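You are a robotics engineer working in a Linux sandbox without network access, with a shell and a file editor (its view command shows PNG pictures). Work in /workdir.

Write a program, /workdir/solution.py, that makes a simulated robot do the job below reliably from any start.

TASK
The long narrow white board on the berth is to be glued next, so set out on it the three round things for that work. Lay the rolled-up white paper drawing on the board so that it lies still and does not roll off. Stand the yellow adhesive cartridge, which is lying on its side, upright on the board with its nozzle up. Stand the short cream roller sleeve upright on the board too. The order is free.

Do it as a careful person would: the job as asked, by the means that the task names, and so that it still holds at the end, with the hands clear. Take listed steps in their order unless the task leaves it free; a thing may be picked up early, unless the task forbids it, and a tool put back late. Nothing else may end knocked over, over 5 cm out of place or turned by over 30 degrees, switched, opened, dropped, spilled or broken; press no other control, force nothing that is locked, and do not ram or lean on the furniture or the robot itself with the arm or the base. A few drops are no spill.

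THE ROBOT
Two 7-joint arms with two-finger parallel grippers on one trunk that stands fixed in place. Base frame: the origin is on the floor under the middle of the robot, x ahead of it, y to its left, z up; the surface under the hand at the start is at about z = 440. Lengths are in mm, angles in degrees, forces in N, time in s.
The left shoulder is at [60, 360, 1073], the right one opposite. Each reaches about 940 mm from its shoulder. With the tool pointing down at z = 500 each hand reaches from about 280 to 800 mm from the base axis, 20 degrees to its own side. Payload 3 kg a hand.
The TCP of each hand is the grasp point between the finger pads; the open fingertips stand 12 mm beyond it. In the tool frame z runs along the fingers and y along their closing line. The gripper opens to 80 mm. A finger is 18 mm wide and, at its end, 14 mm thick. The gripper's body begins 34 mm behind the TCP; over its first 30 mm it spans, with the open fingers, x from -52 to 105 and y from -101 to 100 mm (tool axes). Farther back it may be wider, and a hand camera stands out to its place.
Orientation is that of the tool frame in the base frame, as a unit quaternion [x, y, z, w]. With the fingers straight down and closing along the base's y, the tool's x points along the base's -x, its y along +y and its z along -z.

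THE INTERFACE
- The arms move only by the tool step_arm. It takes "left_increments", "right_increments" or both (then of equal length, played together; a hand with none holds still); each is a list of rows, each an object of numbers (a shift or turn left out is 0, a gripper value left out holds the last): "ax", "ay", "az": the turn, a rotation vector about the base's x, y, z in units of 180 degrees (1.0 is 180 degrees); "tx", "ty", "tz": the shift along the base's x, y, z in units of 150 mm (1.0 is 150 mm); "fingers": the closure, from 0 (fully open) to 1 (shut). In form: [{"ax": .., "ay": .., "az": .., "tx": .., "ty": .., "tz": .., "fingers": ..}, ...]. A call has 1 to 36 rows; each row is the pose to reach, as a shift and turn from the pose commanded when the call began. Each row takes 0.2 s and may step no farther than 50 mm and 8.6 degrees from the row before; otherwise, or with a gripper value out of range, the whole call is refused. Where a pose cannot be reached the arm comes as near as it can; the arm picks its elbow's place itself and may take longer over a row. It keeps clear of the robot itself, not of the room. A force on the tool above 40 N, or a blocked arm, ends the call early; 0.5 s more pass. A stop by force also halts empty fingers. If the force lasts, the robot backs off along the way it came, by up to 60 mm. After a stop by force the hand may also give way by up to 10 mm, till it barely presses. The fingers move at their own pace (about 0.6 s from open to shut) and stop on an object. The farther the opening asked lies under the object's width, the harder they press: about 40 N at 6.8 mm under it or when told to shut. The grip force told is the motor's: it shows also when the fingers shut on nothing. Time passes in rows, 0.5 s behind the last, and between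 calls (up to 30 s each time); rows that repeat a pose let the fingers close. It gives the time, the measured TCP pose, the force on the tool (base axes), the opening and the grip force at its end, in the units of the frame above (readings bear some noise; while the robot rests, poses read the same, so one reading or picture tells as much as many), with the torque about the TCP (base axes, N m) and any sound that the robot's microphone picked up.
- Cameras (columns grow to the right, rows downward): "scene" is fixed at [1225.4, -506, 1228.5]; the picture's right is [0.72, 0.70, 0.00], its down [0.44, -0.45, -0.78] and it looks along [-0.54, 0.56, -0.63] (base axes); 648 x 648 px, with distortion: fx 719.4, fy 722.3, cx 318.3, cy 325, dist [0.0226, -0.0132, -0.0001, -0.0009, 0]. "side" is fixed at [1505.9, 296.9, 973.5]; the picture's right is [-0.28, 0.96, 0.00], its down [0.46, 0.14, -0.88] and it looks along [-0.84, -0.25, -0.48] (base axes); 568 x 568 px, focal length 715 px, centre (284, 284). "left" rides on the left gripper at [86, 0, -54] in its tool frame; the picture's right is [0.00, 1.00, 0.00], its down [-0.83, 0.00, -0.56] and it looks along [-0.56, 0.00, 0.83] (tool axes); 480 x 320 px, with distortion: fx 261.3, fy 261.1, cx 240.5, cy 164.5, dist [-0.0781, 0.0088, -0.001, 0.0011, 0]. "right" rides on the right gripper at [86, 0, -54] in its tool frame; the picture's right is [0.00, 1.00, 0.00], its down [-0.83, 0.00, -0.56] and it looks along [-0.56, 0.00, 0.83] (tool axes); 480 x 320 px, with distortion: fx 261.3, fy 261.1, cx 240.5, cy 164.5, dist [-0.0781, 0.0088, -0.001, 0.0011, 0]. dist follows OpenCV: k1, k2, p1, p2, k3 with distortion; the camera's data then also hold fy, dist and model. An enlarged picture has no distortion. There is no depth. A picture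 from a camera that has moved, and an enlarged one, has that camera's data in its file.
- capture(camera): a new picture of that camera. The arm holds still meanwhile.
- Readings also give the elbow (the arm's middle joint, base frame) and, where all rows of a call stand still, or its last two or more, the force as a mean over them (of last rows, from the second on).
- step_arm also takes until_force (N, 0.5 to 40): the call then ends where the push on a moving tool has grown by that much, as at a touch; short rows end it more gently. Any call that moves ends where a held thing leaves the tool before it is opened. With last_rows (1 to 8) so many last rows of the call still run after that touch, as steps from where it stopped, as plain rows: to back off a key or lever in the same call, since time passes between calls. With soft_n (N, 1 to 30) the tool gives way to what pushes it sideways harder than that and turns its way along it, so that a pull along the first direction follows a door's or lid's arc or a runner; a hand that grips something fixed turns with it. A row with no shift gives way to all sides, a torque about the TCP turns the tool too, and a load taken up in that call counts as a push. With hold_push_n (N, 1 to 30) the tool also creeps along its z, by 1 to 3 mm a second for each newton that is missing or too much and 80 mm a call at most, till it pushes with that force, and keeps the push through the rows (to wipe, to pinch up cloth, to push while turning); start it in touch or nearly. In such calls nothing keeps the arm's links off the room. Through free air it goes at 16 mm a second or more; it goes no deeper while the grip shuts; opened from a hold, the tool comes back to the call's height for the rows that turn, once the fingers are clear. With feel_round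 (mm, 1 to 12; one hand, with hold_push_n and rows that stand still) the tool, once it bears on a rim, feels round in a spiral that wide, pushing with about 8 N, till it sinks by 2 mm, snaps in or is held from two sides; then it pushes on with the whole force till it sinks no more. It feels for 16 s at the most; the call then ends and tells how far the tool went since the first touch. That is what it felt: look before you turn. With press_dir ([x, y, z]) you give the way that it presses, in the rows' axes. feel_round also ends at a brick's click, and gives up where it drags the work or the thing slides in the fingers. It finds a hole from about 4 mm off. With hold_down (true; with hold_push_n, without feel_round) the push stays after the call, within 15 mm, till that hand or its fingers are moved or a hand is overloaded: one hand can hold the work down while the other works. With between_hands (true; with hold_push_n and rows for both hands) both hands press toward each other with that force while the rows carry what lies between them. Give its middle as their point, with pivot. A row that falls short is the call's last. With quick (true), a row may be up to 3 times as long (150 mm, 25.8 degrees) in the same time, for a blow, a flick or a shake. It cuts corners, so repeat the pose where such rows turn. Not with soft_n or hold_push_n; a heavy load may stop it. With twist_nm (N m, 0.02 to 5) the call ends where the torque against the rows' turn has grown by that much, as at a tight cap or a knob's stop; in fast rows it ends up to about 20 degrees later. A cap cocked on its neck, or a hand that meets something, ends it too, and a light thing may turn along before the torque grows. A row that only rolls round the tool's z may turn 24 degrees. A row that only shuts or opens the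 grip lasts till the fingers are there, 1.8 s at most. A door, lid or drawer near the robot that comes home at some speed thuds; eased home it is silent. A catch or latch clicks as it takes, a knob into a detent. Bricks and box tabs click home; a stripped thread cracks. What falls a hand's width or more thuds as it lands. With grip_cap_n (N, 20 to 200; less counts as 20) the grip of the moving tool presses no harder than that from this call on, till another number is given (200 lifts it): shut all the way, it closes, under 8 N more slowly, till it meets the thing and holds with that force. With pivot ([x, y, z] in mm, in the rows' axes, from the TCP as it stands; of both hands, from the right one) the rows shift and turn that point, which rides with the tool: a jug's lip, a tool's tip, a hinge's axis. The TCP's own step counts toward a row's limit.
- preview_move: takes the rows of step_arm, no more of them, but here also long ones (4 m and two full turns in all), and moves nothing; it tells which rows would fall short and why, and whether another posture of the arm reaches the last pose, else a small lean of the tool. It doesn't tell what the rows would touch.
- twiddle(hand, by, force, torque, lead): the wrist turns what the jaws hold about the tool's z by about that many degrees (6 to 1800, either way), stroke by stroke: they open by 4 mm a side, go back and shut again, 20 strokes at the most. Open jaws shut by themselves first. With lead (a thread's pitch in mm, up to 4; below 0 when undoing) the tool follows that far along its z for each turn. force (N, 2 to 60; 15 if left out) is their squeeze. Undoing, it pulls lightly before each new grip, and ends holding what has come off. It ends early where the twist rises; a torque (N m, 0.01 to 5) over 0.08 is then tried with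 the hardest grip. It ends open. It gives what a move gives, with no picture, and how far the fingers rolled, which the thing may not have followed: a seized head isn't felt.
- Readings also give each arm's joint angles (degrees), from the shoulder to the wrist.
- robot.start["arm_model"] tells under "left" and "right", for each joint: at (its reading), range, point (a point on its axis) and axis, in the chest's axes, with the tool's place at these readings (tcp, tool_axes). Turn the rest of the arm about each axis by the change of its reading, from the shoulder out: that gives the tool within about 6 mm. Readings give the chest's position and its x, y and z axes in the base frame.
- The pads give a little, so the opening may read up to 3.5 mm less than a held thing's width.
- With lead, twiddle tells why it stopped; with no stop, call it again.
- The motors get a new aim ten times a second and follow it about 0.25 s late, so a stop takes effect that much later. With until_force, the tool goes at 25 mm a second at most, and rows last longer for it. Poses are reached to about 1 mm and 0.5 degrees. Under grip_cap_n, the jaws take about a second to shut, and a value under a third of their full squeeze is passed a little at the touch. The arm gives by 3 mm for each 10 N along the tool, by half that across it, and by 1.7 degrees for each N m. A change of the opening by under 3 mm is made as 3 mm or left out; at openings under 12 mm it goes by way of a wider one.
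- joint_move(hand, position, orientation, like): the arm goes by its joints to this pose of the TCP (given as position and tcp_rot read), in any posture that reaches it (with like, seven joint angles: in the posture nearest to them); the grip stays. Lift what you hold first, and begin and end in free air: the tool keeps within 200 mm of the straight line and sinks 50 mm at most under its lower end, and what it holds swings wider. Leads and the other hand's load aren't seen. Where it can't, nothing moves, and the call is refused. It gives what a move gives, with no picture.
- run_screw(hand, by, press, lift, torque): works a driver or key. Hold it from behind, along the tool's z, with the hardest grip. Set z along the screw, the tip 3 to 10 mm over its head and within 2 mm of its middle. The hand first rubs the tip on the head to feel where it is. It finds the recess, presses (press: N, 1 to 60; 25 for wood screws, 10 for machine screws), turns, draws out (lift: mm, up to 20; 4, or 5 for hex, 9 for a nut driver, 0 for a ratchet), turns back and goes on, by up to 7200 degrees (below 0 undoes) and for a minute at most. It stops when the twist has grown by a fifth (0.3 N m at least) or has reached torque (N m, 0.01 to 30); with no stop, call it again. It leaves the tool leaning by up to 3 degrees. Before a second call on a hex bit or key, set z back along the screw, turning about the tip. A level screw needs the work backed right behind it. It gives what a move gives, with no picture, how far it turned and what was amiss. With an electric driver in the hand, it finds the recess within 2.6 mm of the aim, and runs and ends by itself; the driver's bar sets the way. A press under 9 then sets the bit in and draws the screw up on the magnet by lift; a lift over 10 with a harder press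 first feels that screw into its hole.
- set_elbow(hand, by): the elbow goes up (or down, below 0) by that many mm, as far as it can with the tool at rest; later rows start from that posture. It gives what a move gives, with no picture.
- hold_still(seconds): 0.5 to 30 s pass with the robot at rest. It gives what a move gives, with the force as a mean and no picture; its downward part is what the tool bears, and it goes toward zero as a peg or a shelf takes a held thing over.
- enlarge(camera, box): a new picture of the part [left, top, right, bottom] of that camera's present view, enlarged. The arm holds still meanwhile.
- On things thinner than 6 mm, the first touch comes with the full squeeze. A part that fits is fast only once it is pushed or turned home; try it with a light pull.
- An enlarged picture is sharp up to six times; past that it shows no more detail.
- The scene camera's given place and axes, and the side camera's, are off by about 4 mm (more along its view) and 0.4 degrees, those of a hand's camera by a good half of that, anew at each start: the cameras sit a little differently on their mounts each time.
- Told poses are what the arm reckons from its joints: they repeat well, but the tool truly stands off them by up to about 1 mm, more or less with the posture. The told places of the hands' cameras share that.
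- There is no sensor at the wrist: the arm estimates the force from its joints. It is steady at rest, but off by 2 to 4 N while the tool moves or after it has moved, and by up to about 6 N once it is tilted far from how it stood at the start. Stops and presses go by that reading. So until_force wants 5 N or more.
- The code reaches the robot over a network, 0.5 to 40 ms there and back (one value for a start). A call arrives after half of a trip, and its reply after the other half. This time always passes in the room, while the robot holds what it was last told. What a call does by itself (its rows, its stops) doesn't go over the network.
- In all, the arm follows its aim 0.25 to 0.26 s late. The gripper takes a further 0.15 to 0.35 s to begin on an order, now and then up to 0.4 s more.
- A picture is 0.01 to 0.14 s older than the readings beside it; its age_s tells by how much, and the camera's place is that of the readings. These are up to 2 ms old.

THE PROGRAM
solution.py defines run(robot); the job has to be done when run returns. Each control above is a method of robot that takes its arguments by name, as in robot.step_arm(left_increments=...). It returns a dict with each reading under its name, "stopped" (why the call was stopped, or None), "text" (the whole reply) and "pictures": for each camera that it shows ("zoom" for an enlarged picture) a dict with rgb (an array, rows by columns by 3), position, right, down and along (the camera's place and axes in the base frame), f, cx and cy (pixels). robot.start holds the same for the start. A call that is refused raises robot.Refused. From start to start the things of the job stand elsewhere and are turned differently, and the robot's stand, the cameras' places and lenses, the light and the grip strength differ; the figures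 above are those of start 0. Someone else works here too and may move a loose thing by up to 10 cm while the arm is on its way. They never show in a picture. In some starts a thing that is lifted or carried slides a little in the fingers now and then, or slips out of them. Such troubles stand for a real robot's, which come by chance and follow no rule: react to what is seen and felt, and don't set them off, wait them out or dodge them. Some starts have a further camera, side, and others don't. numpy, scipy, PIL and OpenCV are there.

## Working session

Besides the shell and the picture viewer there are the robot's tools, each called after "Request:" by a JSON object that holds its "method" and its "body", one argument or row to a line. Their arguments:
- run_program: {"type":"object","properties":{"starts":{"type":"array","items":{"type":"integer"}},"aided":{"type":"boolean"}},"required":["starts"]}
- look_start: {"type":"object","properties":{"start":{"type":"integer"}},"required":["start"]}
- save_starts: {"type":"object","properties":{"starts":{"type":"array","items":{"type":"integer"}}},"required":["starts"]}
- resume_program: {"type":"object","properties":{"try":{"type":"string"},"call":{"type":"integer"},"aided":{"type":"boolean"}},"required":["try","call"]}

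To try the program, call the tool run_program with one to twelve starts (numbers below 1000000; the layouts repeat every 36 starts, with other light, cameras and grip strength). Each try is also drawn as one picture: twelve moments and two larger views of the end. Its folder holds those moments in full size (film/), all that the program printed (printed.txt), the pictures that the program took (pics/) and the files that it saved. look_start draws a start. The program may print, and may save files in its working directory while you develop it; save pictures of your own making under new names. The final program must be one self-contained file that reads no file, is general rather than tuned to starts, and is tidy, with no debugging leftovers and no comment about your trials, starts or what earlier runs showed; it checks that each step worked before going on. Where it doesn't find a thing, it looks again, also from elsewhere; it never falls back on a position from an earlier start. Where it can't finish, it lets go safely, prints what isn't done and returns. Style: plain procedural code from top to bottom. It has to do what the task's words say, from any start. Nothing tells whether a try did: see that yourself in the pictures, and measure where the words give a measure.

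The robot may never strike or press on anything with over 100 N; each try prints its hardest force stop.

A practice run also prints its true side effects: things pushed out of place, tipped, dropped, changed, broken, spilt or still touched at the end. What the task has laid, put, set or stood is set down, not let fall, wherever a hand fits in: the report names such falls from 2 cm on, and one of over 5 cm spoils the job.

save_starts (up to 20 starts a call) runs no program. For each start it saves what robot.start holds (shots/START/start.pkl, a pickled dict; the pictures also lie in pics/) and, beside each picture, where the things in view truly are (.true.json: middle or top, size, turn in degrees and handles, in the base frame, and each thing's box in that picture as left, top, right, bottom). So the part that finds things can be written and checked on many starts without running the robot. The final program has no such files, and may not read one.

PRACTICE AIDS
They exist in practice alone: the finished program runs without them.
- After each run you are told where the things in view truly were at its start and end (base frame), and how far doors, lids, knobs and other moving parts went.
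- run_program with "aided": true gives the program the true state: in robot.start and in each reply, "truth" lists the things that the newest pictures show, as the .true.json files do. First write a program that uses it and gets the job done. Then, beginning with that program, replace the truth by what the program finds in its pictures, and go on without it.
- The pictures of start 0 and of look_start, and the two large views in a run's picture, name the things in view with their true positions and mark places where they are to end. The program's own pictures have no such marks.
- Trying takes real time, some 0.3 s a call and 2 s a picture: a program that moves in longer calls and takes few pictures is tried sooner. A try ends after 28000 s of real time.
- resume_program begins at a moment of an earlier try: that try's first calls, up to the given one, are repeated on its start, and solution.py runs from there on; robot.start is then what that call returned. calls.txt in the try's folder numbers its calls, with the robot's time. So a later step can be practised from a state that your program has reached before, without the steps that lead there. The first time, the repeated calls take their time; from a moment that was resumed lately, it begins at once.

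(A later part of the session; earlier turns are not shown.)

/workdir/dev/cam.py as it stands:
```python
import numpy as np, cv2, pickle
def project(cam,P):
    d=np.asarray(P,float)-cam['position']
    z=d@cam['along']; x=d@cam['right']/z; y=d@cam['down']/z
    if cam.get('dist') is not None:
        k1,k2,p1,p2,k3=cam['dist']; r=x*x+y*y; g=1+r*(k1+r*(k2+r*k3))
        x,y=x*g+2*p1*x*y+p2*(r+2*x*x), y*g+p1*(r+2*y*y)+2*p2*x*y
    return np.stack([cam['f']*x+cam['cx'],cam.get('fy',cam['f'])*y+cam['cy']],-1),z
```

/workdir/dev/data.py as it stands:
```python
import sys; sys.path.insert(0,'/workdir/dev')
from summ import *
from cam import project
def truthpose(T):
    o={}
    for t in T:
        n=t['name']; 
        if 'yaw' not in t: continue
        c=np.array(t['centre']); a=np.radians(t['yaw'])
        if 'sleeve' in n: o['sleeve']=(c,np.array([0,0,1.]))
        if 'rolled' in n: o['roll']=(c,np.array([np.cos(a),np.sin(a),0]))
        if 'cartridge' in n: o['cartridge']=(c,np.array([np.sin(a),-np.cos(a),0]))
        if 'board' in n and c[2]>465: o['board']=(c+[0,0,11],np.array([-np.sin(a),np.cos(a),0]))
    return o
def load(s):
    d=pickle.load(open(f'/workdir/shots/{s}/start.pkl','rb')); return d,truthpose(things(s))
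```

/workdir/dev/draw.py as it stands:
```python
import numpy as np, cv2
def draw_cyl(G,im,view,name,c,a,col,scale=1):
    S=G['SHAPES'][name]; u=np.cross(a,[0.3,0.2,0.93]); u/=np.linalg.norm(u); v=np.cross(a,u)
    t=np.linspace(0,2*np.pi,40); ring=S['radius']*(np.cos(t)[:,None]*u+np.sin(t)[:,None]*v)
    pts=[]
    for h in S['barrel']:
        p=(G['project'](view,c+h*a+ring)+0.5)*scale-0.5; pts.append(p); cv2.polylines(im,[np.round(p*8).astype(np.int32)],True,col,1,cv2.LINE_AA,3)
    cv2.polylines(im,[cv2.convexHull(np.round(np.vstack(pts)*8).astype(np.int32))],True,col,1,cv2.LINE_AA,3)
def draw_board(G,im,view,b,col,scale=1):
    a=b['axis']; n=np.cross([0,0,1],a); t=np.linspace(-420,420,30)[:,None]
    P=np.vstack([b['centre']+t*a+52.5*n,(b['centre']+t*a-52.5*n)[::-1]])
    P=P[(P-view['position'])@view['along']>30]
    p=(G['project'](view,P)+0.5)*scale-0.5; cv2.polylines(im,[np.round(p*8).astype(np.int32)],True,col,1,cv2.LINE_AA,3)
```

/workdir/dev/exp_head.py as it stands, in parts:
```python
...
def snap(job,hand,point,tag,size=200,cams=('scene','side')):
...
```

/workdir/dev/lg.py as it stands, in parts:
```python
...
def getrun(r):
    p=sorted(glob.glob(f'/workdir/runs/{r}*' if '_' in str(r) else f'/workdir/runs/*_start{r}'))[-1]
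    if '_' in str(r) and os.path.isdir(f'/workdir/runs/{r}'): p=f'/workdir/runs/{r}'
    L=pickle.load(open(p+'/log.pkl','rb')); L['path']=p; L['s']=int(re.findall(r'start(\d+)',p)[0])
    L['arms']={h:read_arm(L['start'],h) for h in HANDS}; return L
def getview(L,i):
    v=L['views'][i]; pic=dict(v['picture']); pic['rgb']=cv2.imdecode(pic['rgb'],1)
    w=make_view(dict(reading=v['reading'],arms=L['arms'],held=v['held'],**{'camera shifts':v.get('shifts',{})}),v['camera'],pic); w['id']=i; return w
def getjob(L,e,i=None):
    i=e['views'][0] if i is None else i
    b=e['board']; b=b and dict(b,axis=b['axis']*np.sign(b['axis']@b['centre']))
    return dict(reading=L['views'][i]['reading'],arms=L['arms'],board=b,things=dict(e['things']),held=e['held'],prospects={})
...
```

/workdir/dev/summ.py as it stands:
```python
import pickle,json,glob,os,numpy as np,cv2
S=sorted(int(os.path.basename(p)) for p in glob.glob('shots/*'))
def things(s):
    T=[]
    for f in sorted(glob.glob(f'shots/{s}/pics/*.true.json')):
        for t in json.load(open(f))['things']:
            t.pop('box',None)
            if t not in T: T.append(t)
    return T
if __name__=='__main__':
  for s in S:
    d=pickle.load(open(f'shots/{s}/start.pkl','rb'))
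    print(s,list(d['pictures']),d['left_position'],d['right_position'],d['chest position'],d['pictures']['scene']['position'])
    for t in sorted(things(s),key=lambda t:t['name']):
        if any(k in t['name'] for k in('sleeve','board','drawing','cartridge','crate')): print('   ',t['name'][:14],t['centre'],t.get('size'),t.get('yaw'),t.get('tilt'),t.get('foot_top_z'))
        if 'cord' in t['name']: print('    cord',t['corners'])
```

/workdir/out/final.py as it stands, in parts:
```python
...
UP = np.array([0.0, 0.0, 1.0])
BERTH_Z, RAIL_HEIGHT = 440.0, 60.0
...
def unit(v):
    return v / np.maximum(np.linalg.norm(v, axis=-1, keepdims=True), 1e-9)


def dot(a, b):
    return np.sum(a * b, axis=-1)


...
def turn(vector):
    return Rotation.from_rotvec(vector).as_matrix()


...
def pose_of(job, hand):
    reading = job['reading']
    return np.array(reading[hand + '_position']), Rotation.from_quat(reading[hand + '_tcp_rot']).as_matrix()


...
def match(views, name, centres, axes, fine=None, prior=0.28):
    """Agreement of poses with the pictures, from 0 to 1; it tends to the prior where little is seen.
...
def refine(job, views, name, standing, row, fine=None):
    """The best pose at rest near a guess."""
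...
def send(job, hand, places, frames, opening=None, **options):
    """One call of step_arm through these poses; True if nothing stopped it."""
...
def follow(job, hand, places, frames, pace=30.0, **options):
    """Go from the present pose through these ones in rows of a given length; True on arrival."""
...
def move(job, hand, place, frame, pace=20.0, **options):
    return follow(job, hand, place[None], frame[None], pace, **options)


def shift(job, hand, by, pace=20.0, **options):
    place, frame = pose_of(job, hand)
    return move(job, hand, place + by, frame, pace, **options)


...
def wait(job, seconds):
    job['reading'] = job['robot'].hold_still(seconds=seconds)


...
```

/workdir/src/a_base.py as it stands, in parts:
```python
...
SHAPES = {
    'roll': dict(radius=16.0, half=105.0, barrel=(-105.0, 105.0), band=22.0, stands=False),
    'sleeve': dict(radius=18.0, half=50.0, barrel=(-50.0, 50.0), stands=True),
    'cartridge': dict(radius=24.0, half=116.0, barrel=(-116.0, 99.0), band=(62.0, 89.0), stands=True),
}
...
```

View /workdir/runs/017_start87/film.png

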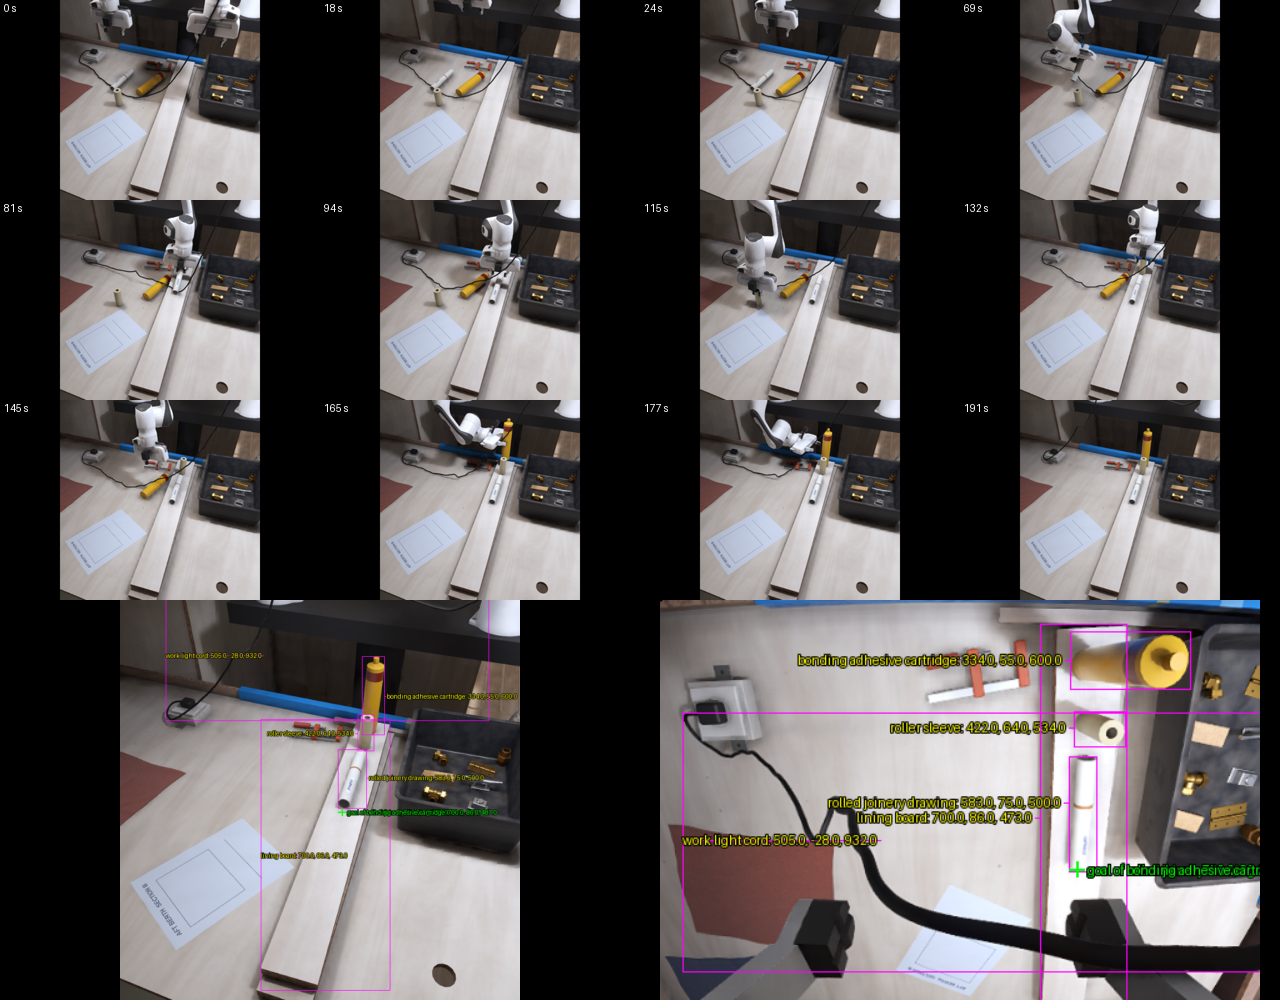

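```bash
cd /workdir && python3 dev/lg.py 017_start87:11,12,13,14,16,19 017_start80:11,12,13,14,15,16 017_start72:11,12,14
```

```text
(no output)
```

View /workdir/out/a.png

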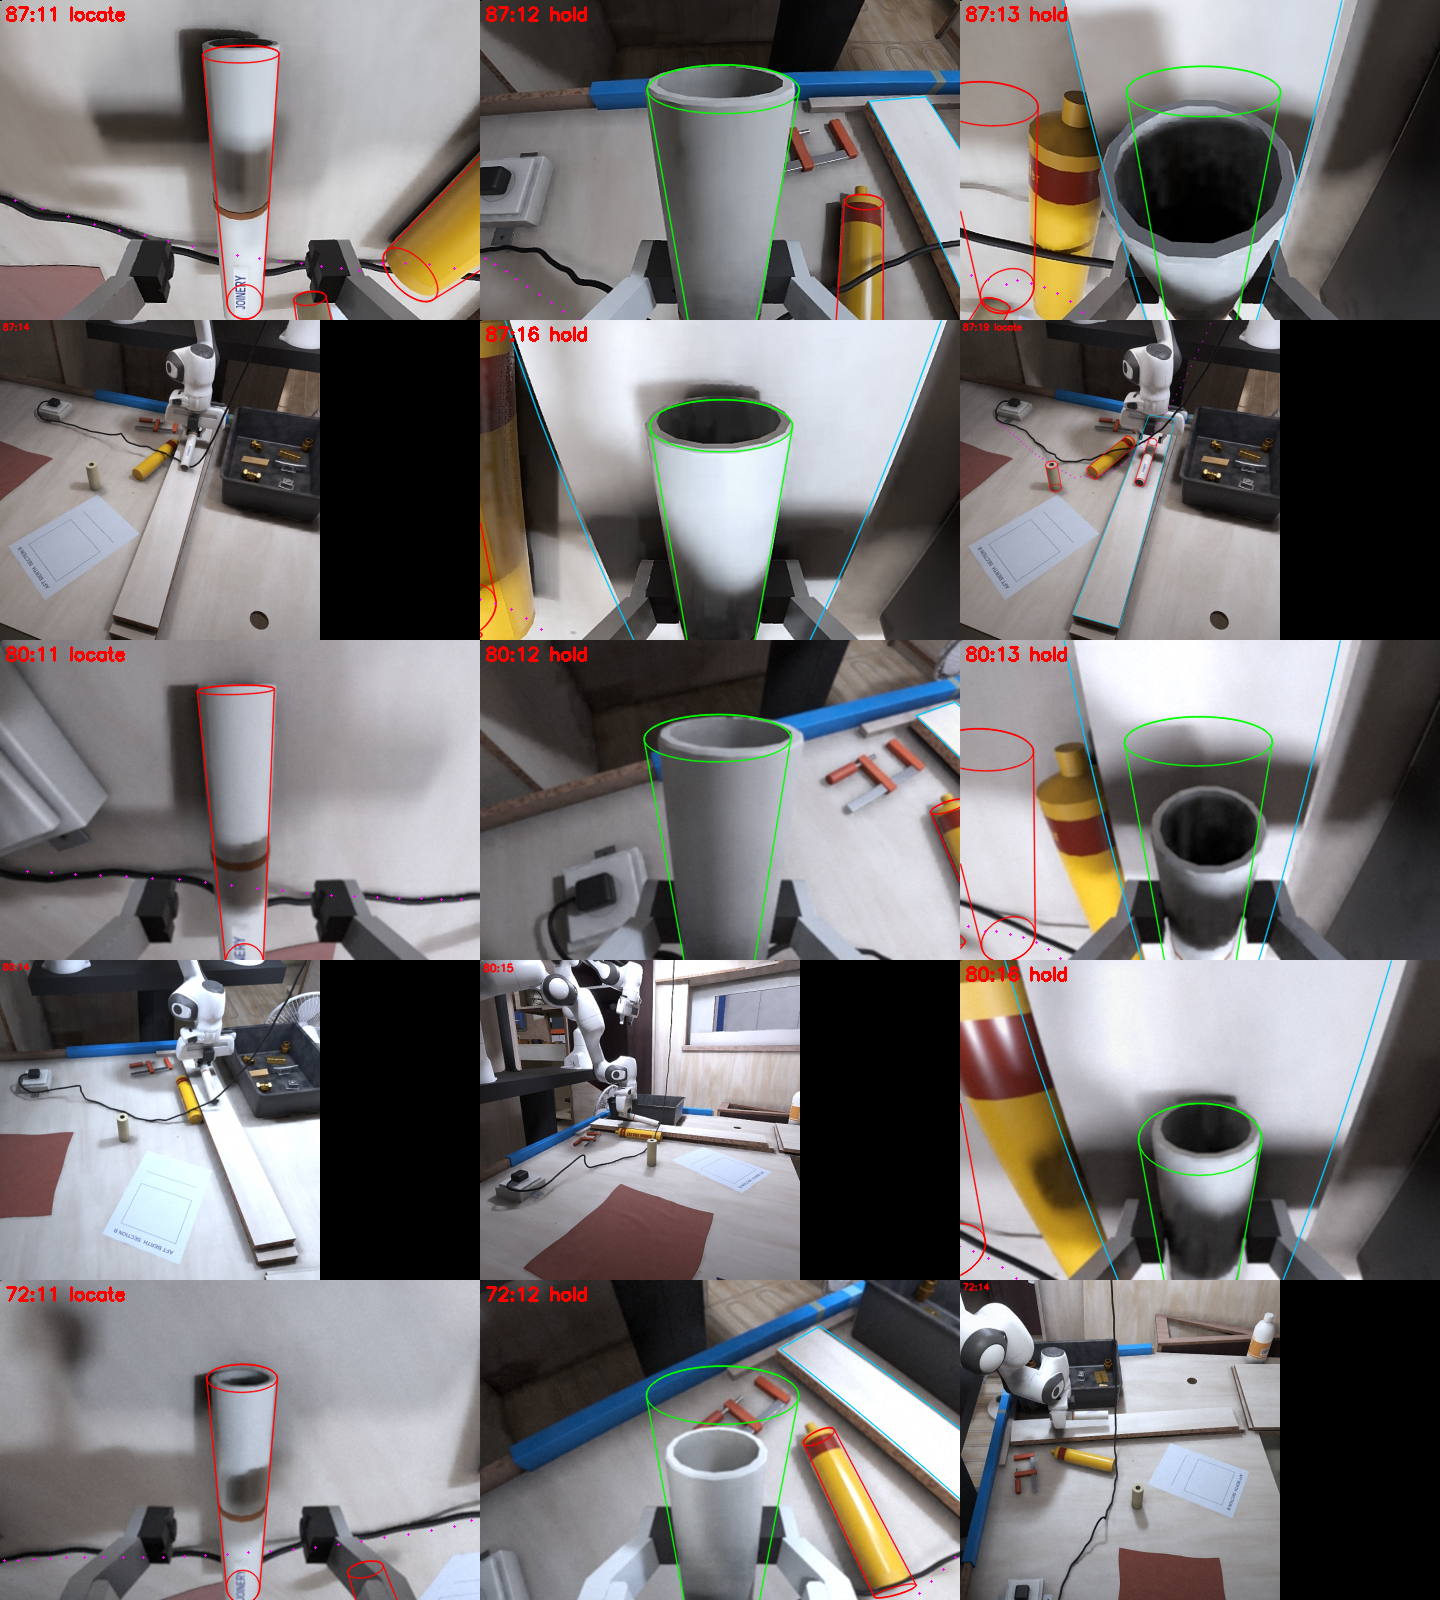

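```bash
cd /workdir && cat dev/exp_head.py; cat dev/exp1.py | head -50; for r in 72 80 87 92 95; do grep -n 'step_arm' runs/017_start$r/calls.txt | sed -n 7,14p | cut -c1-110; echo; done | head -50
```

```text
# ======================= experiment helpers
_SH=[]
def snap(job,hand,point,tag,size=200,cams=('scene','side')):
    rb=job['robot']; d=job['reading']; row=[]
    print(tag,np.round(pose_of(job,hand)[0]),'w',d[hand+'_gripper_width'],'g',d[hand+'_grip_force'],'F',d[hand+'_contact_force'],(d['stopped'] or '')[:80])
    for cam in cams:
        try:
            if cam in HANDS: im=rb.capture(camera=cam)['pictures'][cam]['rgb']
            else:
                if cam not in job: 
                    p=rb.capture(camera=cam)['pictures'][cam]; job[cam]=dict({k:np.array(p[k],float) for k in('position','right','down','along')},f=p['f'],fy=p['f'],cx=p['cx'],cy=p['cy'],dist=np.zeros(5),n=p['rgb'].shape[0])
                v=job[cam]; u=project(v,np.array([point]))[0]; r=size/pixel_size(v,point); u=np.clip(u,r,v['n']-r-1)
                im=rb.enlarge(camera=cam,box=[int(u[0]-r),int(u[1]-r),int(u[0]+r),int(u[1]+r)])['pictures']['zoom']['rgb']
        except rb.Refused as e: print(cam,e); continue
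        im=cv2.resize(np.ascontiguousarray(im),(300,300),interpolation=cv2.INTER_AREA); im=(255*(im/255.)**0.7).astype(np.uint8); cv2.putText(im,tag,(3,15),0,0.5,(255,0,0),1); row.append(im)
    _SH.append(np.vstack(row)); n=5; S=_SH+[_SH[0]*0]*(-len(_SH)%n if len(_SH)>n else 0)
    cv2.imwrite('sheet.png',np.vstack([np.hstack(S[i:i+n]) for i in range(0,len(S),n)])[...,::-1])
def run(robot):
    job=dict(robot=robot,reading=robot.start,held=None); h='right'; p,F=pose_of(job,h); e=p-130*F[:,0]
    shift(job,h,30*UP,6.0); job['reading']=robot.hold_still(seconds=0.6); snap(job,h,e+40*UP,'up30')
    for k in range(9):
        q,G=pose_of(job,h); a=np.radians(7*(k+1))
        move(job,h,np.r_[q[:2],p[2]+30+165*np.sin(a)],turn(np.radians(7)*G[:,1])@G,12.0); job['reading']=robot.hold_still(seconds=0.6); snap(job,h,e+60*UP,f'tilt{7*k+7}')
    print(' '*3000)
15:15 59.8 s step_arm
17:17 62.0 s step_arm
19:19 65.5 s step_arm
20:20 68.2 s step_arm
21:21 69.9 s step_arm
22:22 73.4 s step_arm
23:23 76.6 s step_arm
26:26 85.7 s step_arm

15:15 60.2 s step_arm
17:17 62.5 s step_arm
19:19 66.2 s step_arm
20:20 68.5 s step_arm
21:21 70.3 s step_arm
22:22 73.8 s step_arm
23:23 77.1 s step_arm
26:26 85.0 s step_arm

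16:16 58.6 s step_arm
18:18 62.1 s step_arm
19:19 64.2 s step_arm
20:20 65.9 s step_arm
21:21 69.4 s step_arm
22:22 72.5 s step_arm
25:25 80.8 s step_arm
29:29 85.1 s step_arm

15:15 58.7 s step_arm
17:17 60.8 s step_arm
19:19 64.1 s step_arm
20:20 66.2 s step_arm
21:21 68.0 s step_arm
22:22 71.7 s step_arm
23:23 75.0 s step_arm
26:26 83.7 s step_arm

15:15 61.2 s step_arm
17:17 63.4 s step_arm
19:19 66.7 s step_arm
20:20 69.0 s step_arm
21:21 70.7 s step_arm
22:22 74.1 s step_arm
23:23 77.2 s step_arm
26:26 87.0 s step_arm
```

```bash
cd /workdir && cat > dev/exp2.py <<'EOF'
def run(robot):
    job=dict(robot=robot,reading=robot.start,held=None); h='right'; p,F=pose_of(job,h); e=p-145*F[:,0]+2*F[:,2]
    toward=unit(-F[:,0]*[1,1,0]); pitch=np.arcsin(-F[2,0]); c=e+20*UP
    snap(job,h,c,'start',260,('scene',))
    def pose(a):
        R=turn((a+pitch)*np.cross(UP,toward)); end=np.r_[e[:2],BERTH_Z+5+16*np.cos(a)]
        return end+R@(p-e),R@F
    last=0
    for deg in (15,35,50,65):
        P=[pose(np.radians(a)) for a in np.linspace(last,deg,4)[1:]]; last=deg
        follow(job,h,np.array([x[0] for x in P]),np.array([x[1] for x in P]),12.0); wait(job,0.6); snap(job,h,c,f'tilt{deg}',260,('scene',))
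    for k in range(5):
        shift(job,h,(15 if k<4 else 60)*UP,6.0); wait(job,0.6); snap(job,h,c,f'up{k}',260,('scene',))
    print(' '*3000)
EOF
cat out/final.py dev/exp_head.py dev/exp2.py > solution.py
```

```text
(no output)
```

Request:
{"method": "resume_program", "body": {
  "try": "017_start87",
  "call": 19
}}

```text
start 87: the program ran to its end; ended at 88 s after 29 calls; force stops 0; side effects: plan joinery is still touched; picture: runs/018_start87/film.png
truly, at the start (base frame, mm): roller sleeve middle [744.0, -185.0, 490.0], turned -97.0 degrees; lining board middle [700.0, 86.0, 473.0], turned -86.0 degrees; rolled joinery drawing middle [576.0, -251.0, 466.0], turned 176.0 degrees; bonding adhesive cartridge middle [538.0, -80.0, 463.0], turned -108.0 degrees; work light cord middle [606.0, -30.0, 796.0]; brass tee middle [533.0, 289.0, 459.0], turned -95.0 degrees; oak wedge middle [610.0, 290.0, 454.0], turned -103.0 degrees; parts crate middle [480.0, 345.0, 502.0], turned -87.0 degrees; lining board middle [720.0, 98.0, 451.0], turned -88.0 degrees; oak wedge middle [440.0, 290.0, 454.0], turned -99.0 degrees; door catch middle [525.0, 405.0, 455.0], turned -99.0 degrees; brass hinge middle [610.0, 405.0, 447.0], turned -79.0 degrees; small clamp middle [348.0, -114.0, 449.0], turned -80.0 degrees; work light plug middle [400.0, -550.0, 482.0], turned 0.0 degrees; brass elbow middle [360.0, 285.0, 460.0], turned -89.0 degrees; deck cleat middle [440.0, 405.0, 460.0], turned -87.0 degrees
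truly, at the end (base frame, mm): roller sleeve middle [744.0, -185.0, 490.0], turned -97.0 degrees; lining board middle [700.0, 86.0, 473.0], turned -86.0 degrees; rolled joinery drawing middle [621.0, -254.0, 666.0], turned 176.0 degrees; bonding adhesive cartridge middle [538.0, -80.0, 463.0], turned -108.0 degrees; work light cord middle [594.0, -20.0, 827.0]; small clamp middle [348.0, -114.0, 449.0], turned -80.0 degrees; work light plug middle [400.0, -550.0, 482.0], turned 0.0 degrees; lining board middle [720.0, 98.0, 451.0], turned -88.0 degrees; drawing sheet middle [950.0, -140.0, 440.0], its own corners [[868.0, 22.0, 440.0], [770.0, -163.0, 440.0], [1032.0, -303.0, 440.0], [1130.0, -117.0, 440.0]], 100% lying open
```

```bash
cd /workdir && cut -c1-150 runs/018_start87/printed.txt | head -12; ls runs/018_start87
```

```text
start [ 541. -249.  461.] w 30.5 g 17.2 F [0.9, -0.6, 0.3] 
tilt15 [ 546. -249.  500.] w 30.5 g 17.7 F [0.1, -0.1, -2.3] 
tilt35 [ 568. -250.  543.] w 30.5 g 17.1 F [-0.9, -1.1, -2.1] 
tilt50 [ 594. -252.  568.] w 30.5 g 17.4 F [0.1, -1.6, -2.2] 
tilt65 [ 597. -253.  572.] w 30.5 g 17.3 F [-0.4, -1.4, -2.7] 
up0 [ 596. -253.  587.] w 30.5 g 17.6 F [0.0, -1.6, -3.8] 
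up1 [ 596. -253.  601.] w 30.5 g 17.3 F [-0.5, -1.6, -2.9] 
up2 [ 596. -253.  617.] w 30.5 g 16.7 F [-0.4, -1.0, -2.9] 
up3 [ 597. -252.  632.] w 30.5 g 17.1 F [-0.4, -2.9, -4.2] 
up4 [ 597. -253.  691.] w 30.5 g 17.6 F [-0.6, -1.7, -3.6] 
                                                                                                                                                      
calls.txt
film
film.png
pics
printed.txt
sheet.png
solution.py
```

View /workdir/runs/018_start87/sheet.png

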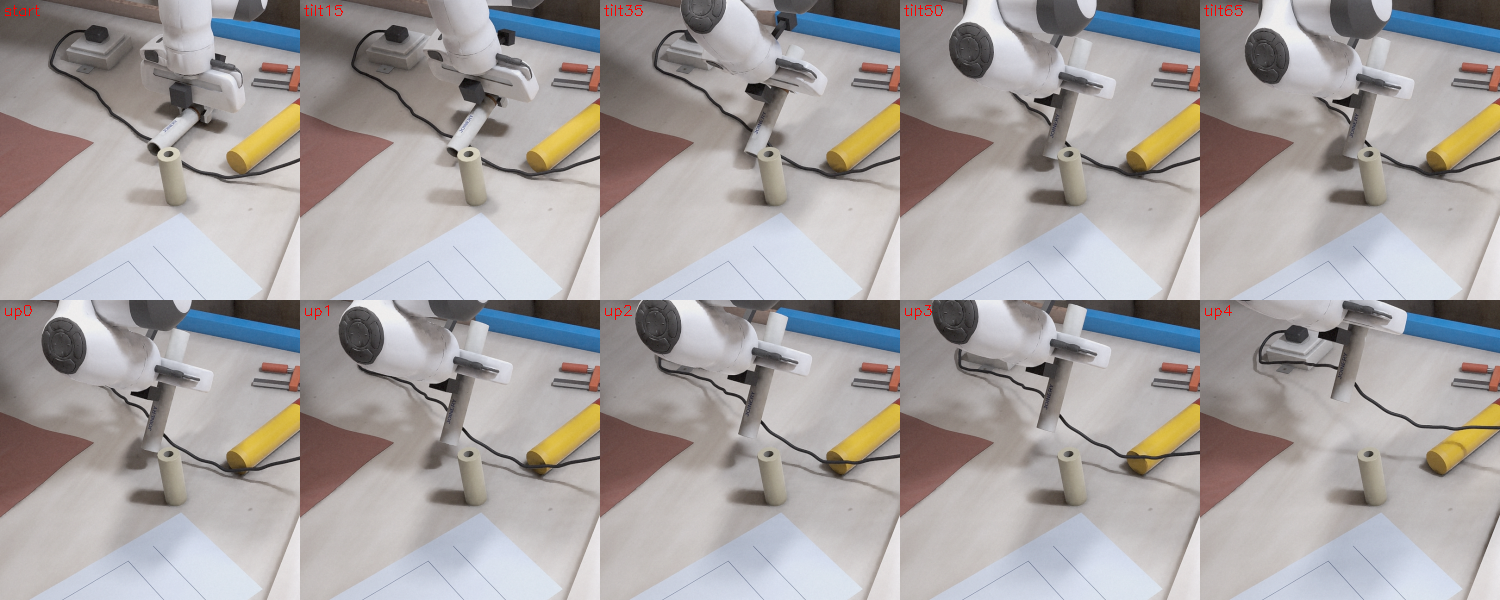

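```bash
cd /workdir && cat > dev/exp3.py <<'EOF'
def run(robot):
    job=dict(robot=robot,reading=robot.start,held=None); h='right'; p,F=pose_of(job,h); e=p-145*F[:,0]+2*F[:,2]
    ax=-F[:,0]; c=e
    snap(job,h,c,'start',200,('scene',))
    for w in (3,8):
        wait(job,w); snap(job,h,c,f'wait{w}',200,('scene',))
    for k in range(2):
        p,F=pose_of(job,h)
        P=np.array([p-25*ax*(i%2==0) for i in range(12)]); send(job,h,P,np.tile(F,(12,1,1)),quick=True); snap(job,h,c,f'shake25',200,('scene',))
    for k in range(2):
        p,F=pose_of(job,h)
        P=np.array([p+50*ax*(i%2==0) for i in range(12)]); send(job,h,P,np.tile(F,(12,1,1)),quick=True); snap(job,h,c,f'shake50',200,('scene',))
    for k in range(3):
        shift(job,h,-40*ax,10.); snap(job,h,pose_of(job,h)[0]+145*ax,f'draw',200,('scene',))
    print(' '*3000)
EOF
cat out/final.py dev/exp_head.py dev/exp3.py > solution.py
```

```text
(no output)
```

Request:
{"method": "resume_program", "body": {
  "try": "017_start87",
  "call": 22
}}

```text
start 87: the program ran to its end; ended at 104 s after 20 calls; force stops 0; side effects: work light cord was pushed out of place; plan joinery is still touched; picture: runs/019_start87/film.png
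truly, at the start (base frame, mm): roller sleeve middle [744.0, -185.0, 490.0], turned -97.0 degrees; lining board middle [700.0, 86.0, 473.0], turned -86.0 degrees; rolled joinery drawing middle [576.0, -251.0, 466.0], turned 176.0 degrees; bonding adhesive cartridge middle [538.0, -80.0, 463.0], turned -108.0 degrees; work light cord middle [606.0, -30.0, 796.0]; brass tee middle [533.0, 289.0, 459.0], turned -95.0 degrees; oak wedge middle [610.0, 290.0, 454.0], turned -103.0 degrees; parts crate middle [480.0, 345.0, 502.0], turned -87.0 degrees; lining board middle [720.0, 98.0, 451.0], turned -88.0 degrees; oak wedge middle [440.0, 290.0, 454.0], turned -99.0 degrees; door catch middle [525.0, 405.0, 455.0], turned -99.0 degrees; brass hinge middle [610.0, 405.0, 447.0], turned -79.0 degrees; small clamp middle [348.0, -114.0, 449.0], turned -80.0 degrees; work light plug middle [400.0, -550.0, 482.0], turned 0.0 degrees; brass elbow middle [360.0, 285.0, 460.0], turned -89.0 degrees; deck cleat middle [440.0, 405.0, 460.0], turned -87.0 degrees
truly, at the end (base frame, mm): roller sleeve middle [744.0, -185.0, 490.0], turned -97.0 degrees; lining board middle [700.0, 86.0, 473.0], turned -86.0 degrees; rolled joinery drawing middle [514.0, -248.0, 767.0], turned 176.0 degrees; bonding adhesive cartridge middle [537.0, -82.0, 464.0], turned -108.0 degrees; work light cord middle [527.0, -26.0, 851.0]; small clamp middle [348.0, -114.0, 449.0], turned -80.0 degrees; work light plug middle [400.0, -550.0, 482.0], turned 0.0 degrees
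```

```bash
cd /workdir && r=$(ls -d runs/* | tail -1); cut -c1-150 $r/printed.txt | head -12; cp $r/sheet.png out/a.png
```

```text
start [ 548. -250.  689.] w 30.5 g 17.0 F [-0.7, -2.0, -3.0] 
wait3 [ 549. -250.  689.] w 30.5 g 16.8 F [-0.8, -2.3, -3.0] 
wait8 [ 549. -250.  689.] w 30.5 g 17.3 F [-0.7, -2.3, -2.9] 
shake25 [ 549. -250.  690.] w 30.5 g 16.6 F [-1.6, -1.1, -1.4] 
shake25 [ 550. -250.  690.] w 30.5 g 16.9 F [-0.1, -1.7, -2.6] 
shake50 [ 549. -250.  690.] w 30.5 g 17.3 F [0.1, -2.0, -2.9] 
shake50 [ 549. -250.  690.] w 30.5 g 17.2 F [-0.5, -1.9, -3.3] 
draw [ 531. -249.  725.] w 30.5 g 17.5 F [-0.4, -2.1, -3.8] 
draw [ 513. -248.  761.] w 30.5 g 17.4 F [0.0, -2.5, -4.2] 
draw [ 495. -247.  796.] w 30.5 g 17.2 F [-0.2, -1.6, -3.4] 
                                                                                                                                                      
```

View /workdir/out/a.png

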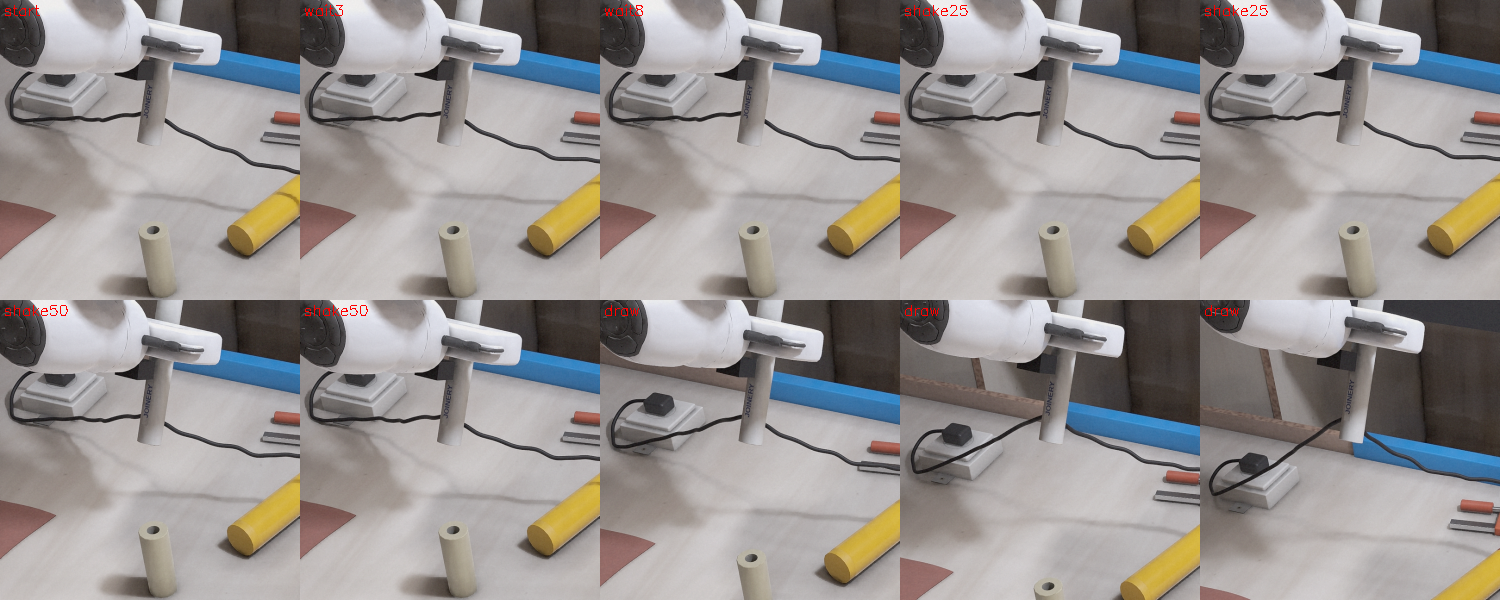

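```bash
cd /workdir && cat > dev/exp4.py <<'EOF'
def run(robot):
    job=dict(robot=robot,reading=robot.start,held=None); h='right'; p,F=pose_of(job,h); e=p-105*F[:,0]+2*F[:,2]
    toward=unit(-F[:,0]*[1,1,0]); pitch=np.arcsin(-F[2,0])
    way=unit(np.array([0.4,0.92,0])); yaw=np.arctan2(np.cross(toward,-way)[2],dot(toward,-way))*YAW
    def pose(s,d):
        R=turn(s*yaw*UP)@turn(min(1,2*s)*(np.radians(40)+pitch)*np.cross(UP,toward))
        return e+min(1,3*s)*45*UP+d*(0.87*way+0.5*UP)+R@(p-e),R@F
    c=e+[0,50,60]
    last=0
    for s in (0.5,1):
        P=[pose(a,0) for a in np.linspace(last,s,7)[1:]]; last=s
        follow(job,h,np.array([x[0] for x in P]),np.array([x[1] for x in P]),20.0); wait(job,0.6); snap(job,h,c,f'turn{s}',330,('scene',))
    for d in (40,70,100,125,150,175,200,240):
        move(job,h,*pose(1,d),8.0); wait(job,0.6); snap(job,h,c,f'd{d}',330,('scene',))
    print(' '*3000)
YAW=0.9
EOF
cat out/final.py dev/exp_head.py dev/exp4.py > solution.py
```

```text
(no output)
```

Request:
{"method": "resume_program", "body": {
  "try": "017_start87",
  "call": 19
}}

```text
start 87: the program ran to its end; ended at 93 s after 31 calls; force stops 0; side effects: plan joinery is still touched; picture: runs/020_start87/film.png
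truly, at the start (base frame, mm): roller sleeve middle [744.0, -185.0, 490.0], turned -97.0 degrees; lining board middle [700.0, 86.0, 473.0], turned -86.0 degrees; rolled joinery drawing middle [576.0, -251.0, 466.0], turned 176.0 degrees; bonding adhesive cartridge middle [538.0, -80.0, 463.0], turned -108.0 degrees; work light cord middle [606.0, -30.0, 796.0]; brass tee middle [533.0, 289.0, 459.0], turned -95.0 degrees; oak wedge middle [610.0, 290.0, 454.0], turned -103.0 degrees; parts crate middle [480.0, 345.0, 502.0], turned -87.0 degrees; lining board middle [720.0, 98.0, 451.0], turned -88.0 degrees; oak wedge middle [440.0, 290.0, 454.0], turned -99.0 degrees; door catch middle [525.0, 405.0, 455.0], turned -99.0 degrees; brass hinge middle [610.0, 405.0, 447.0], turned -79.0 degrees; small clamp middle [348.0, -114.0, 449.0], turned -80.0 degrees; work light plug middle [400.0, -550.0, 482.0], turned 0.0 degrees; brass elbow middle [360.0, 285.0, 460.0], turned -89.0 degrees; deck cleat middle [440.0, 405.0, 460.0], turned -87.0 degrees
truly, at the end (base frame, mm): roller sleeve middle [744.0, -185.0, 490.0], turned -97.0 degrees; lining board middle [700.0, 86.0, 473.0], turned -86.0 degrees; rolled joinery drawing middle [740.0, -14.0, 679.0], turned 77.0 degrees; bonding adhesive cartridge middle [538.0, -80.0, 463.0], turned -108.0 degrees; work light cord middle [607.0, -24.0, 797.0]; lining board middle [720.0, 98.0, 451.0], turned -88.0 degrees; drawing sheet middle [950.0, -140.0, 440.0], its own corners [[868.0, 22.0, 440.0], [770.0, -163.0, 440.0], [1032.0, -303.0, 440.0], [1130.0, -117.0, 440.0]], 100% lying open; oak wedge middle [610.0, 290.0, 454.0], turned -103.0 degrees; brass tee middle [533.0, 289.0, 459.0], turned -95.0 degrees
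```

```bash
cd /workdir && r=$(ls -d runs/* | tail -1); cut -c1-150 $r/printed.txt | head -12; cp $r/sheet.png out/a.png
```

```text
turn0.5 [ 598. -192.  578.] w 30.5 g 17.4 F [1.0, -1.3, -1.0] 
turn1 [ 663. -178.  578.] w 30.5 g 17.1 F [0.7, -0.5, -0.4] 
d40 [ 677. -146.  598.] w 30.5 g 17.4 F [0.2, -0.6, 0.0] 
d70 [ 688. -122.  613.] w 30.5 g 17.1 F [-0.5, -1.1, -1.0] 
d100 [698. -98. 628.] w 30.5 g 16.7 F [1.8, 0.7, -1.2] 
d125 [707. -78. 642.] w 30.5 g 17.3 F [1.9, -0.7, -0.6] 
d150 [715. -58. 652.] w 30.5 g 16.8 F [1.0, 0.4, 0.0] 
d175 [724. -38. 666.] w 30.5 g 17.2 F [1.7, 0.4, -0.2] 
d200 [732. -18. 678.] w 30.5 g 17.4 F [1.8, 0.2, -0.4] 
d240 [747.  14. 698.] w 30.5 g 17.6 F [3.0, -0.1, 0.3] 
                                                                                                                                                      
```

View /workdir/out/a.png

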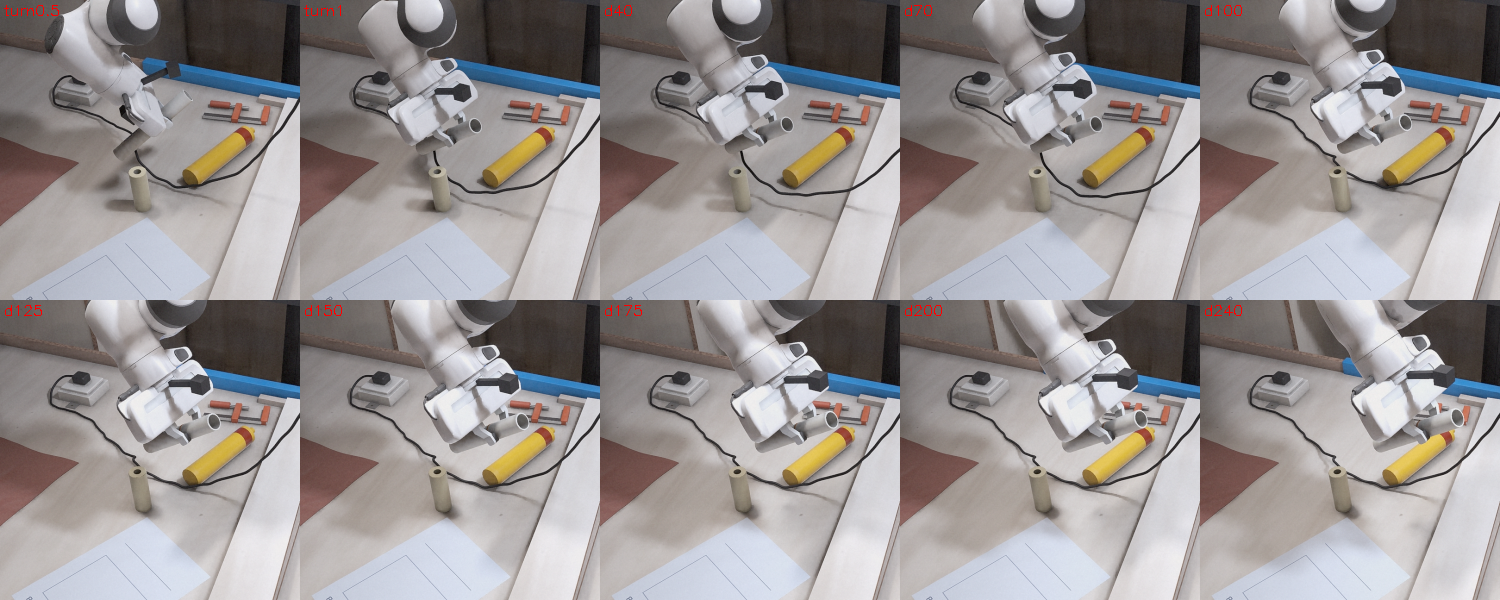

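```bash
cd /workdir && cat dev/t_hold.py; cat dev/t_caught.py; cat dev/data.py | head -30; ls dev
```

```text
import sys; sys.path.insert(0,'/workdir/dev')
import lg
from lg import *
for r in sys.argv[2:]:
    L=getrun(r); prev=None
    for e in L['events']:
        if e['kind']!='hold' or e['held']['name']!=sys.argv[1]: continue
        i=e['views'][0]; job=getjob(L,e); job['held']=L['views'][i]['held']; h0=job['held']; lg.take_views=lambda *a,**k:[getview(L,i)]
        m=lg.fit_hold(job,e['hand']); f=lambda h:f"{np.round(h['centre'],1)} {np.degrees(np.arctan2(h['axis'][0],h['axis'][2])):.0f}"
        print(r,i,'w',opening_of(job,e['hand']),f(h0),'->',f(job['held']),'m%.2f'%m)
import sys; sys.path.insert(0,'/workdir/dev')
from lg import *
out={}; ims=[]
def show(v,cord,tag):
    im=v['rgb'].copy()
    for p in project(v,cord[::3]): cv2.circle(im,(int(p[0]),int(p[1])),1,(255,0,255),-1)
    cv2.putText(im,tag,(3,25),0,0.9,(255,0,0),2); return im
for p in sorted(glob.glob('runs/009_*')):
    L=getrun(os.path.basename(p)); e=[e for e in L['events'] if e['kind']=='stock'][-1]; V=[getview(L,i) for i in e['views']]; q=e['things']['roll']
    cord=find_cord(e['board'],V); print(L['s'],'%.0f'%thing_gap(q,cord).min(),end='; '); ims.append(show(V[0],cord,str(L['s'])))
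print(); sheet(ims,cols=4,w=330,h=220)
for s in sorted(SHOTS,key=lambda s:(s%36,s)):
    d,T=load(s); job=dict(reading=d,arms={h:read_arm(d,h) for h in HANDS},held=None,**{'camera shifts':{}})
    V=[make_view(job,c,p) for c,p in d['pictures'].items()]; c,a=T['roll']
    cord=find_cord(dict(centre=T['board'][0],axis=T['board'][1]),V); out.setdefault(s%36,[]).append('%4.0f'%thing_gap(dict(name='roll',centre=c,axis=a),cord).min(initial=999))
for k in range(0,36,4): print(*['%2d%s %-18s'%(j,'C' if j in(0,4,8,15,17,18,20,23,29) else ' ',' '.join(out[j])) for j in range(k,k+4)])
import sys; sys.path.insert(0,'/workdir/dev')
from summ import *
from cam import project
def truthpose(T):
    o={}
    for t in T:
        n=t['name']; 
        if 'yaw' not in t: continue
        c=np.array(t['centre']); a=np.radians(t['yaw'])
        if 'sleeve' in n: o['sleeve']=(c,np.array([0,0,1.]))
        if 'rolled' in n: o['roll']=(c,np.array([np.cos(a),np.sin(a),0]))
        if 'cartridge' in n: o['cartridge']=(c,np.array([np.sin(a),-np.cos(a),0]))
        if 'board' in n and c[2]>465: o['board']=(c+[0,0,11],np.array([-np.sin(a),np.cos(a),0]))
    return o
def load(s):
    d=pickle.load(open(f'/workdir/shots/{s}/start.pkl','rb')); return d,truthpose(things(s))
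base_exp.py
cam.py
data.py
draw.py
edit.py
exp1.py
exp2.py
exp3.py
exp4.py
exp_head.py
hook.py
kin_test.py
lg.py
mock.py
mockall.sh
mode_survey.py
pl.sh
summ.py
t_board.py
t_break.py
t_c1.py
t_c17.py
t_c2.py
t_caps.py
t_caps2.py
t_caps3.py
t_cart.py
t_caught.py
t_clue.py
t_col.py
t_cord.py
t_cr2.py
t_crop.py
t_hold.py
t_lay.py
t_line.py
t_nud.py
t_pros.py
t_rail.py
t_room.py
t_see.py
t_skew.py
t_survey.py
t_wall.py
```

```bash
cd /workdir && cat > dev/t_c3.py <<'EOF'
import sys; sys.argv=sys.argv[:1]
exec(open('/workdir/dev/lg.py').read().split("if __name__")[0])
D=[]
for r in ['017_start72','017_start95','017_start80','017_start92','017_start87','016_start45','016_start53','016_start54','016_start40']:
    L=getrun(r); es=[e for e in L['events'] if e['kind']=='locate' and e['name']=='cartridge' and len(e['views'])==1][:2]
    prev=[e for e in L['events'] if e['kind']=='locate' and e['name']=='cartridge' and len(e['views'])>1 and e['views'][0]<es[0]['views'][0]][-1]
    D.append((r,getjob(L,es[0]),[getview(L,e['views'][0]) for e in es],prev['things']['cartridge']['row']))
S=SHAPES['cartridge']
def score(rad,b0,b1,lo,hi,show=False):
    S.update(radius=rad,band=(b0,b1),barrel=(lo,hi)); t=0
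    for r,job,V,row in D:
        p=refine(job,V,'cartridge',False,row); p=refine(job,V,'cartridge',False,p['row'],2.0)
        m=match(V,'cartridge',p['centre'][None],p['axis'][None],2.0)[0]; t+=m
        if show: print(r,np.round(p['centre'],1),round(m,2),[np.round(refine(job,[v],'cartridge',False,refine(job,[v],'cartridge',False,row)['row'],3.0)['centre']).tolist() for v in V])
    return t/len(D)
x=[24,62,89,-116,99]; print(score(*x,True))
for it in range(2):
  for k,ds in ((0,(-1.5,-1,-.5,.5)),(1,(-3,-1.5,1.5)),(2,(-3,-1.5,1.5)),(3,(-2,2,4)),(4,(-3,-1.5,2))):
    c=[(score(*[v+d*(j==k) for j,v in enumerate(x)]),d) for d in (0,)+ds]; x[k]+=max(c)[1]; print(x,np.round([a for a,_ in c],3),flush=True)
print(score(*x,True))
EOF
time python3 dev/t_c3.py
```

```text
017_start72 [493.6  30.8 464. ] 0.48 [[478.0, 37.0, 464.0], [496.0, 38.0, 466.0]]
017_start95 [488.1  10.2 464. ] 0.52 [[490.0, 14.0, 464.0], [488.0, 10.0, 464.0]]
017_start80 [560.   51.  464.1] 0.56 [[560.0, 50.0, 464.0], [561.0, 47.0, 464.0]]
017_start92 [500.6  -5.6 464.5] 0.6 [[500.0, -7.0, 464.0], [500.0, -6.0, 464.0]]
017_start87 [551.9 -50.2 465.9] 0.6 [[552.0, -51.0, 464.0], [553.0, -52.0, 464.0]]
016_start45 [541.7 -28.8 464. ] 0.61 [[541.0, -31.0, 464.0], [541.0, -29.0, 464.0]]
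016_start53 [485.2   9.4 464.4] 0.7 [[485.0, 9.0, 464.0], [485.0, 8.0, 464.0]]
016_start54 [540.  -33.9 464.1] 0.71 [[540.0, -33.0, 464.0], [540.0, -34.0, 464.0]]
016_start40 [492.5 -27.5 464.3] 0.55 [[491.0, -30.0, 464.0], [493.0, -29.0, 464.0]]
0.593206574724536
[22.5, 62, 89, -116, 99] [0.593 0.749 0.705 0.639 0.563]
[22.5, 59, 89, -116, 99] [0.749 0.757 0.754 0.749]
[22.5, 59, 90.5, -116, 99] [0.757 0.754 0.755 0.758]
[22.5, 59, 90.5, -112, 99] [0.758 0.756 0.759 0.76 ]
[22.5, 59, 90.5, -112, 97.5] [0.76  0.76  0.76  0.757]
[22.0, 59, 90.5, -112, 97.5] [0.76  0.727 0.77  0.783 0.714]
[22.0, 59, 90.5, -112, 97.5] [0.783 0.783 0.783 0.777]
[22.0, 59, 90.5, -112, 97.5] [0.783 0.779 0.783 0.783]
[22.0, 59, 90.5, -110, 97.5] [0.783 0.779 0.784 0.783]
[22.0, 59, 90.5, -110, 96.0] [0.784 0.783 0.784 0.782]
017_start72 [492.8  35.1 462. ] 0.68 [[494.0, 35.0, 462.0], [494.0, 35.0, 462.0]]
017_start95 [487.9  13.1 462. ] 0.79 [[488.0, 13.0, 462.0], [488.0, 14.0, 462.0]]
017_start80 [556.4  49.1 463.8] 0.78 [[556.0, 50.0, 463.0], [556.0, 48.0, 462.0]]
017_start92 [498.5  -7.5 464.4] 0.79 [[499.0, -8.0, 465.0], [499.0, -8.0, 462.0]]
017_start87 [550.8 -51.5 464.7] 0.8 [[551.0, -52.0, 465.0], [551.0, -51.0, 465.0]]
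016_start45 [539.4 -29.9 463.7] 0.85 [[539.0, -30.0, 464.0], [540.0, -31.0, 462.0]]
016_start53 [483.3   8.8 466.6] 0.81 [[483.0, 10.0, 467.0], [482.0, 9.0, 463.0]]
016_start54 [538.4 -33.2 466.6] 0.79 [[538.0, -33.0, 467.0], [539.0, -34.0, 465.0]]
016_start40 [490.7 -29.  463. ] 0.76 [[490.0, -29.0, 463.0], [491.0, -30.0, 462.0]]
0.7843352246850993
real	0m47.382s
user	0m46.976s
sys	0m0.332s
```

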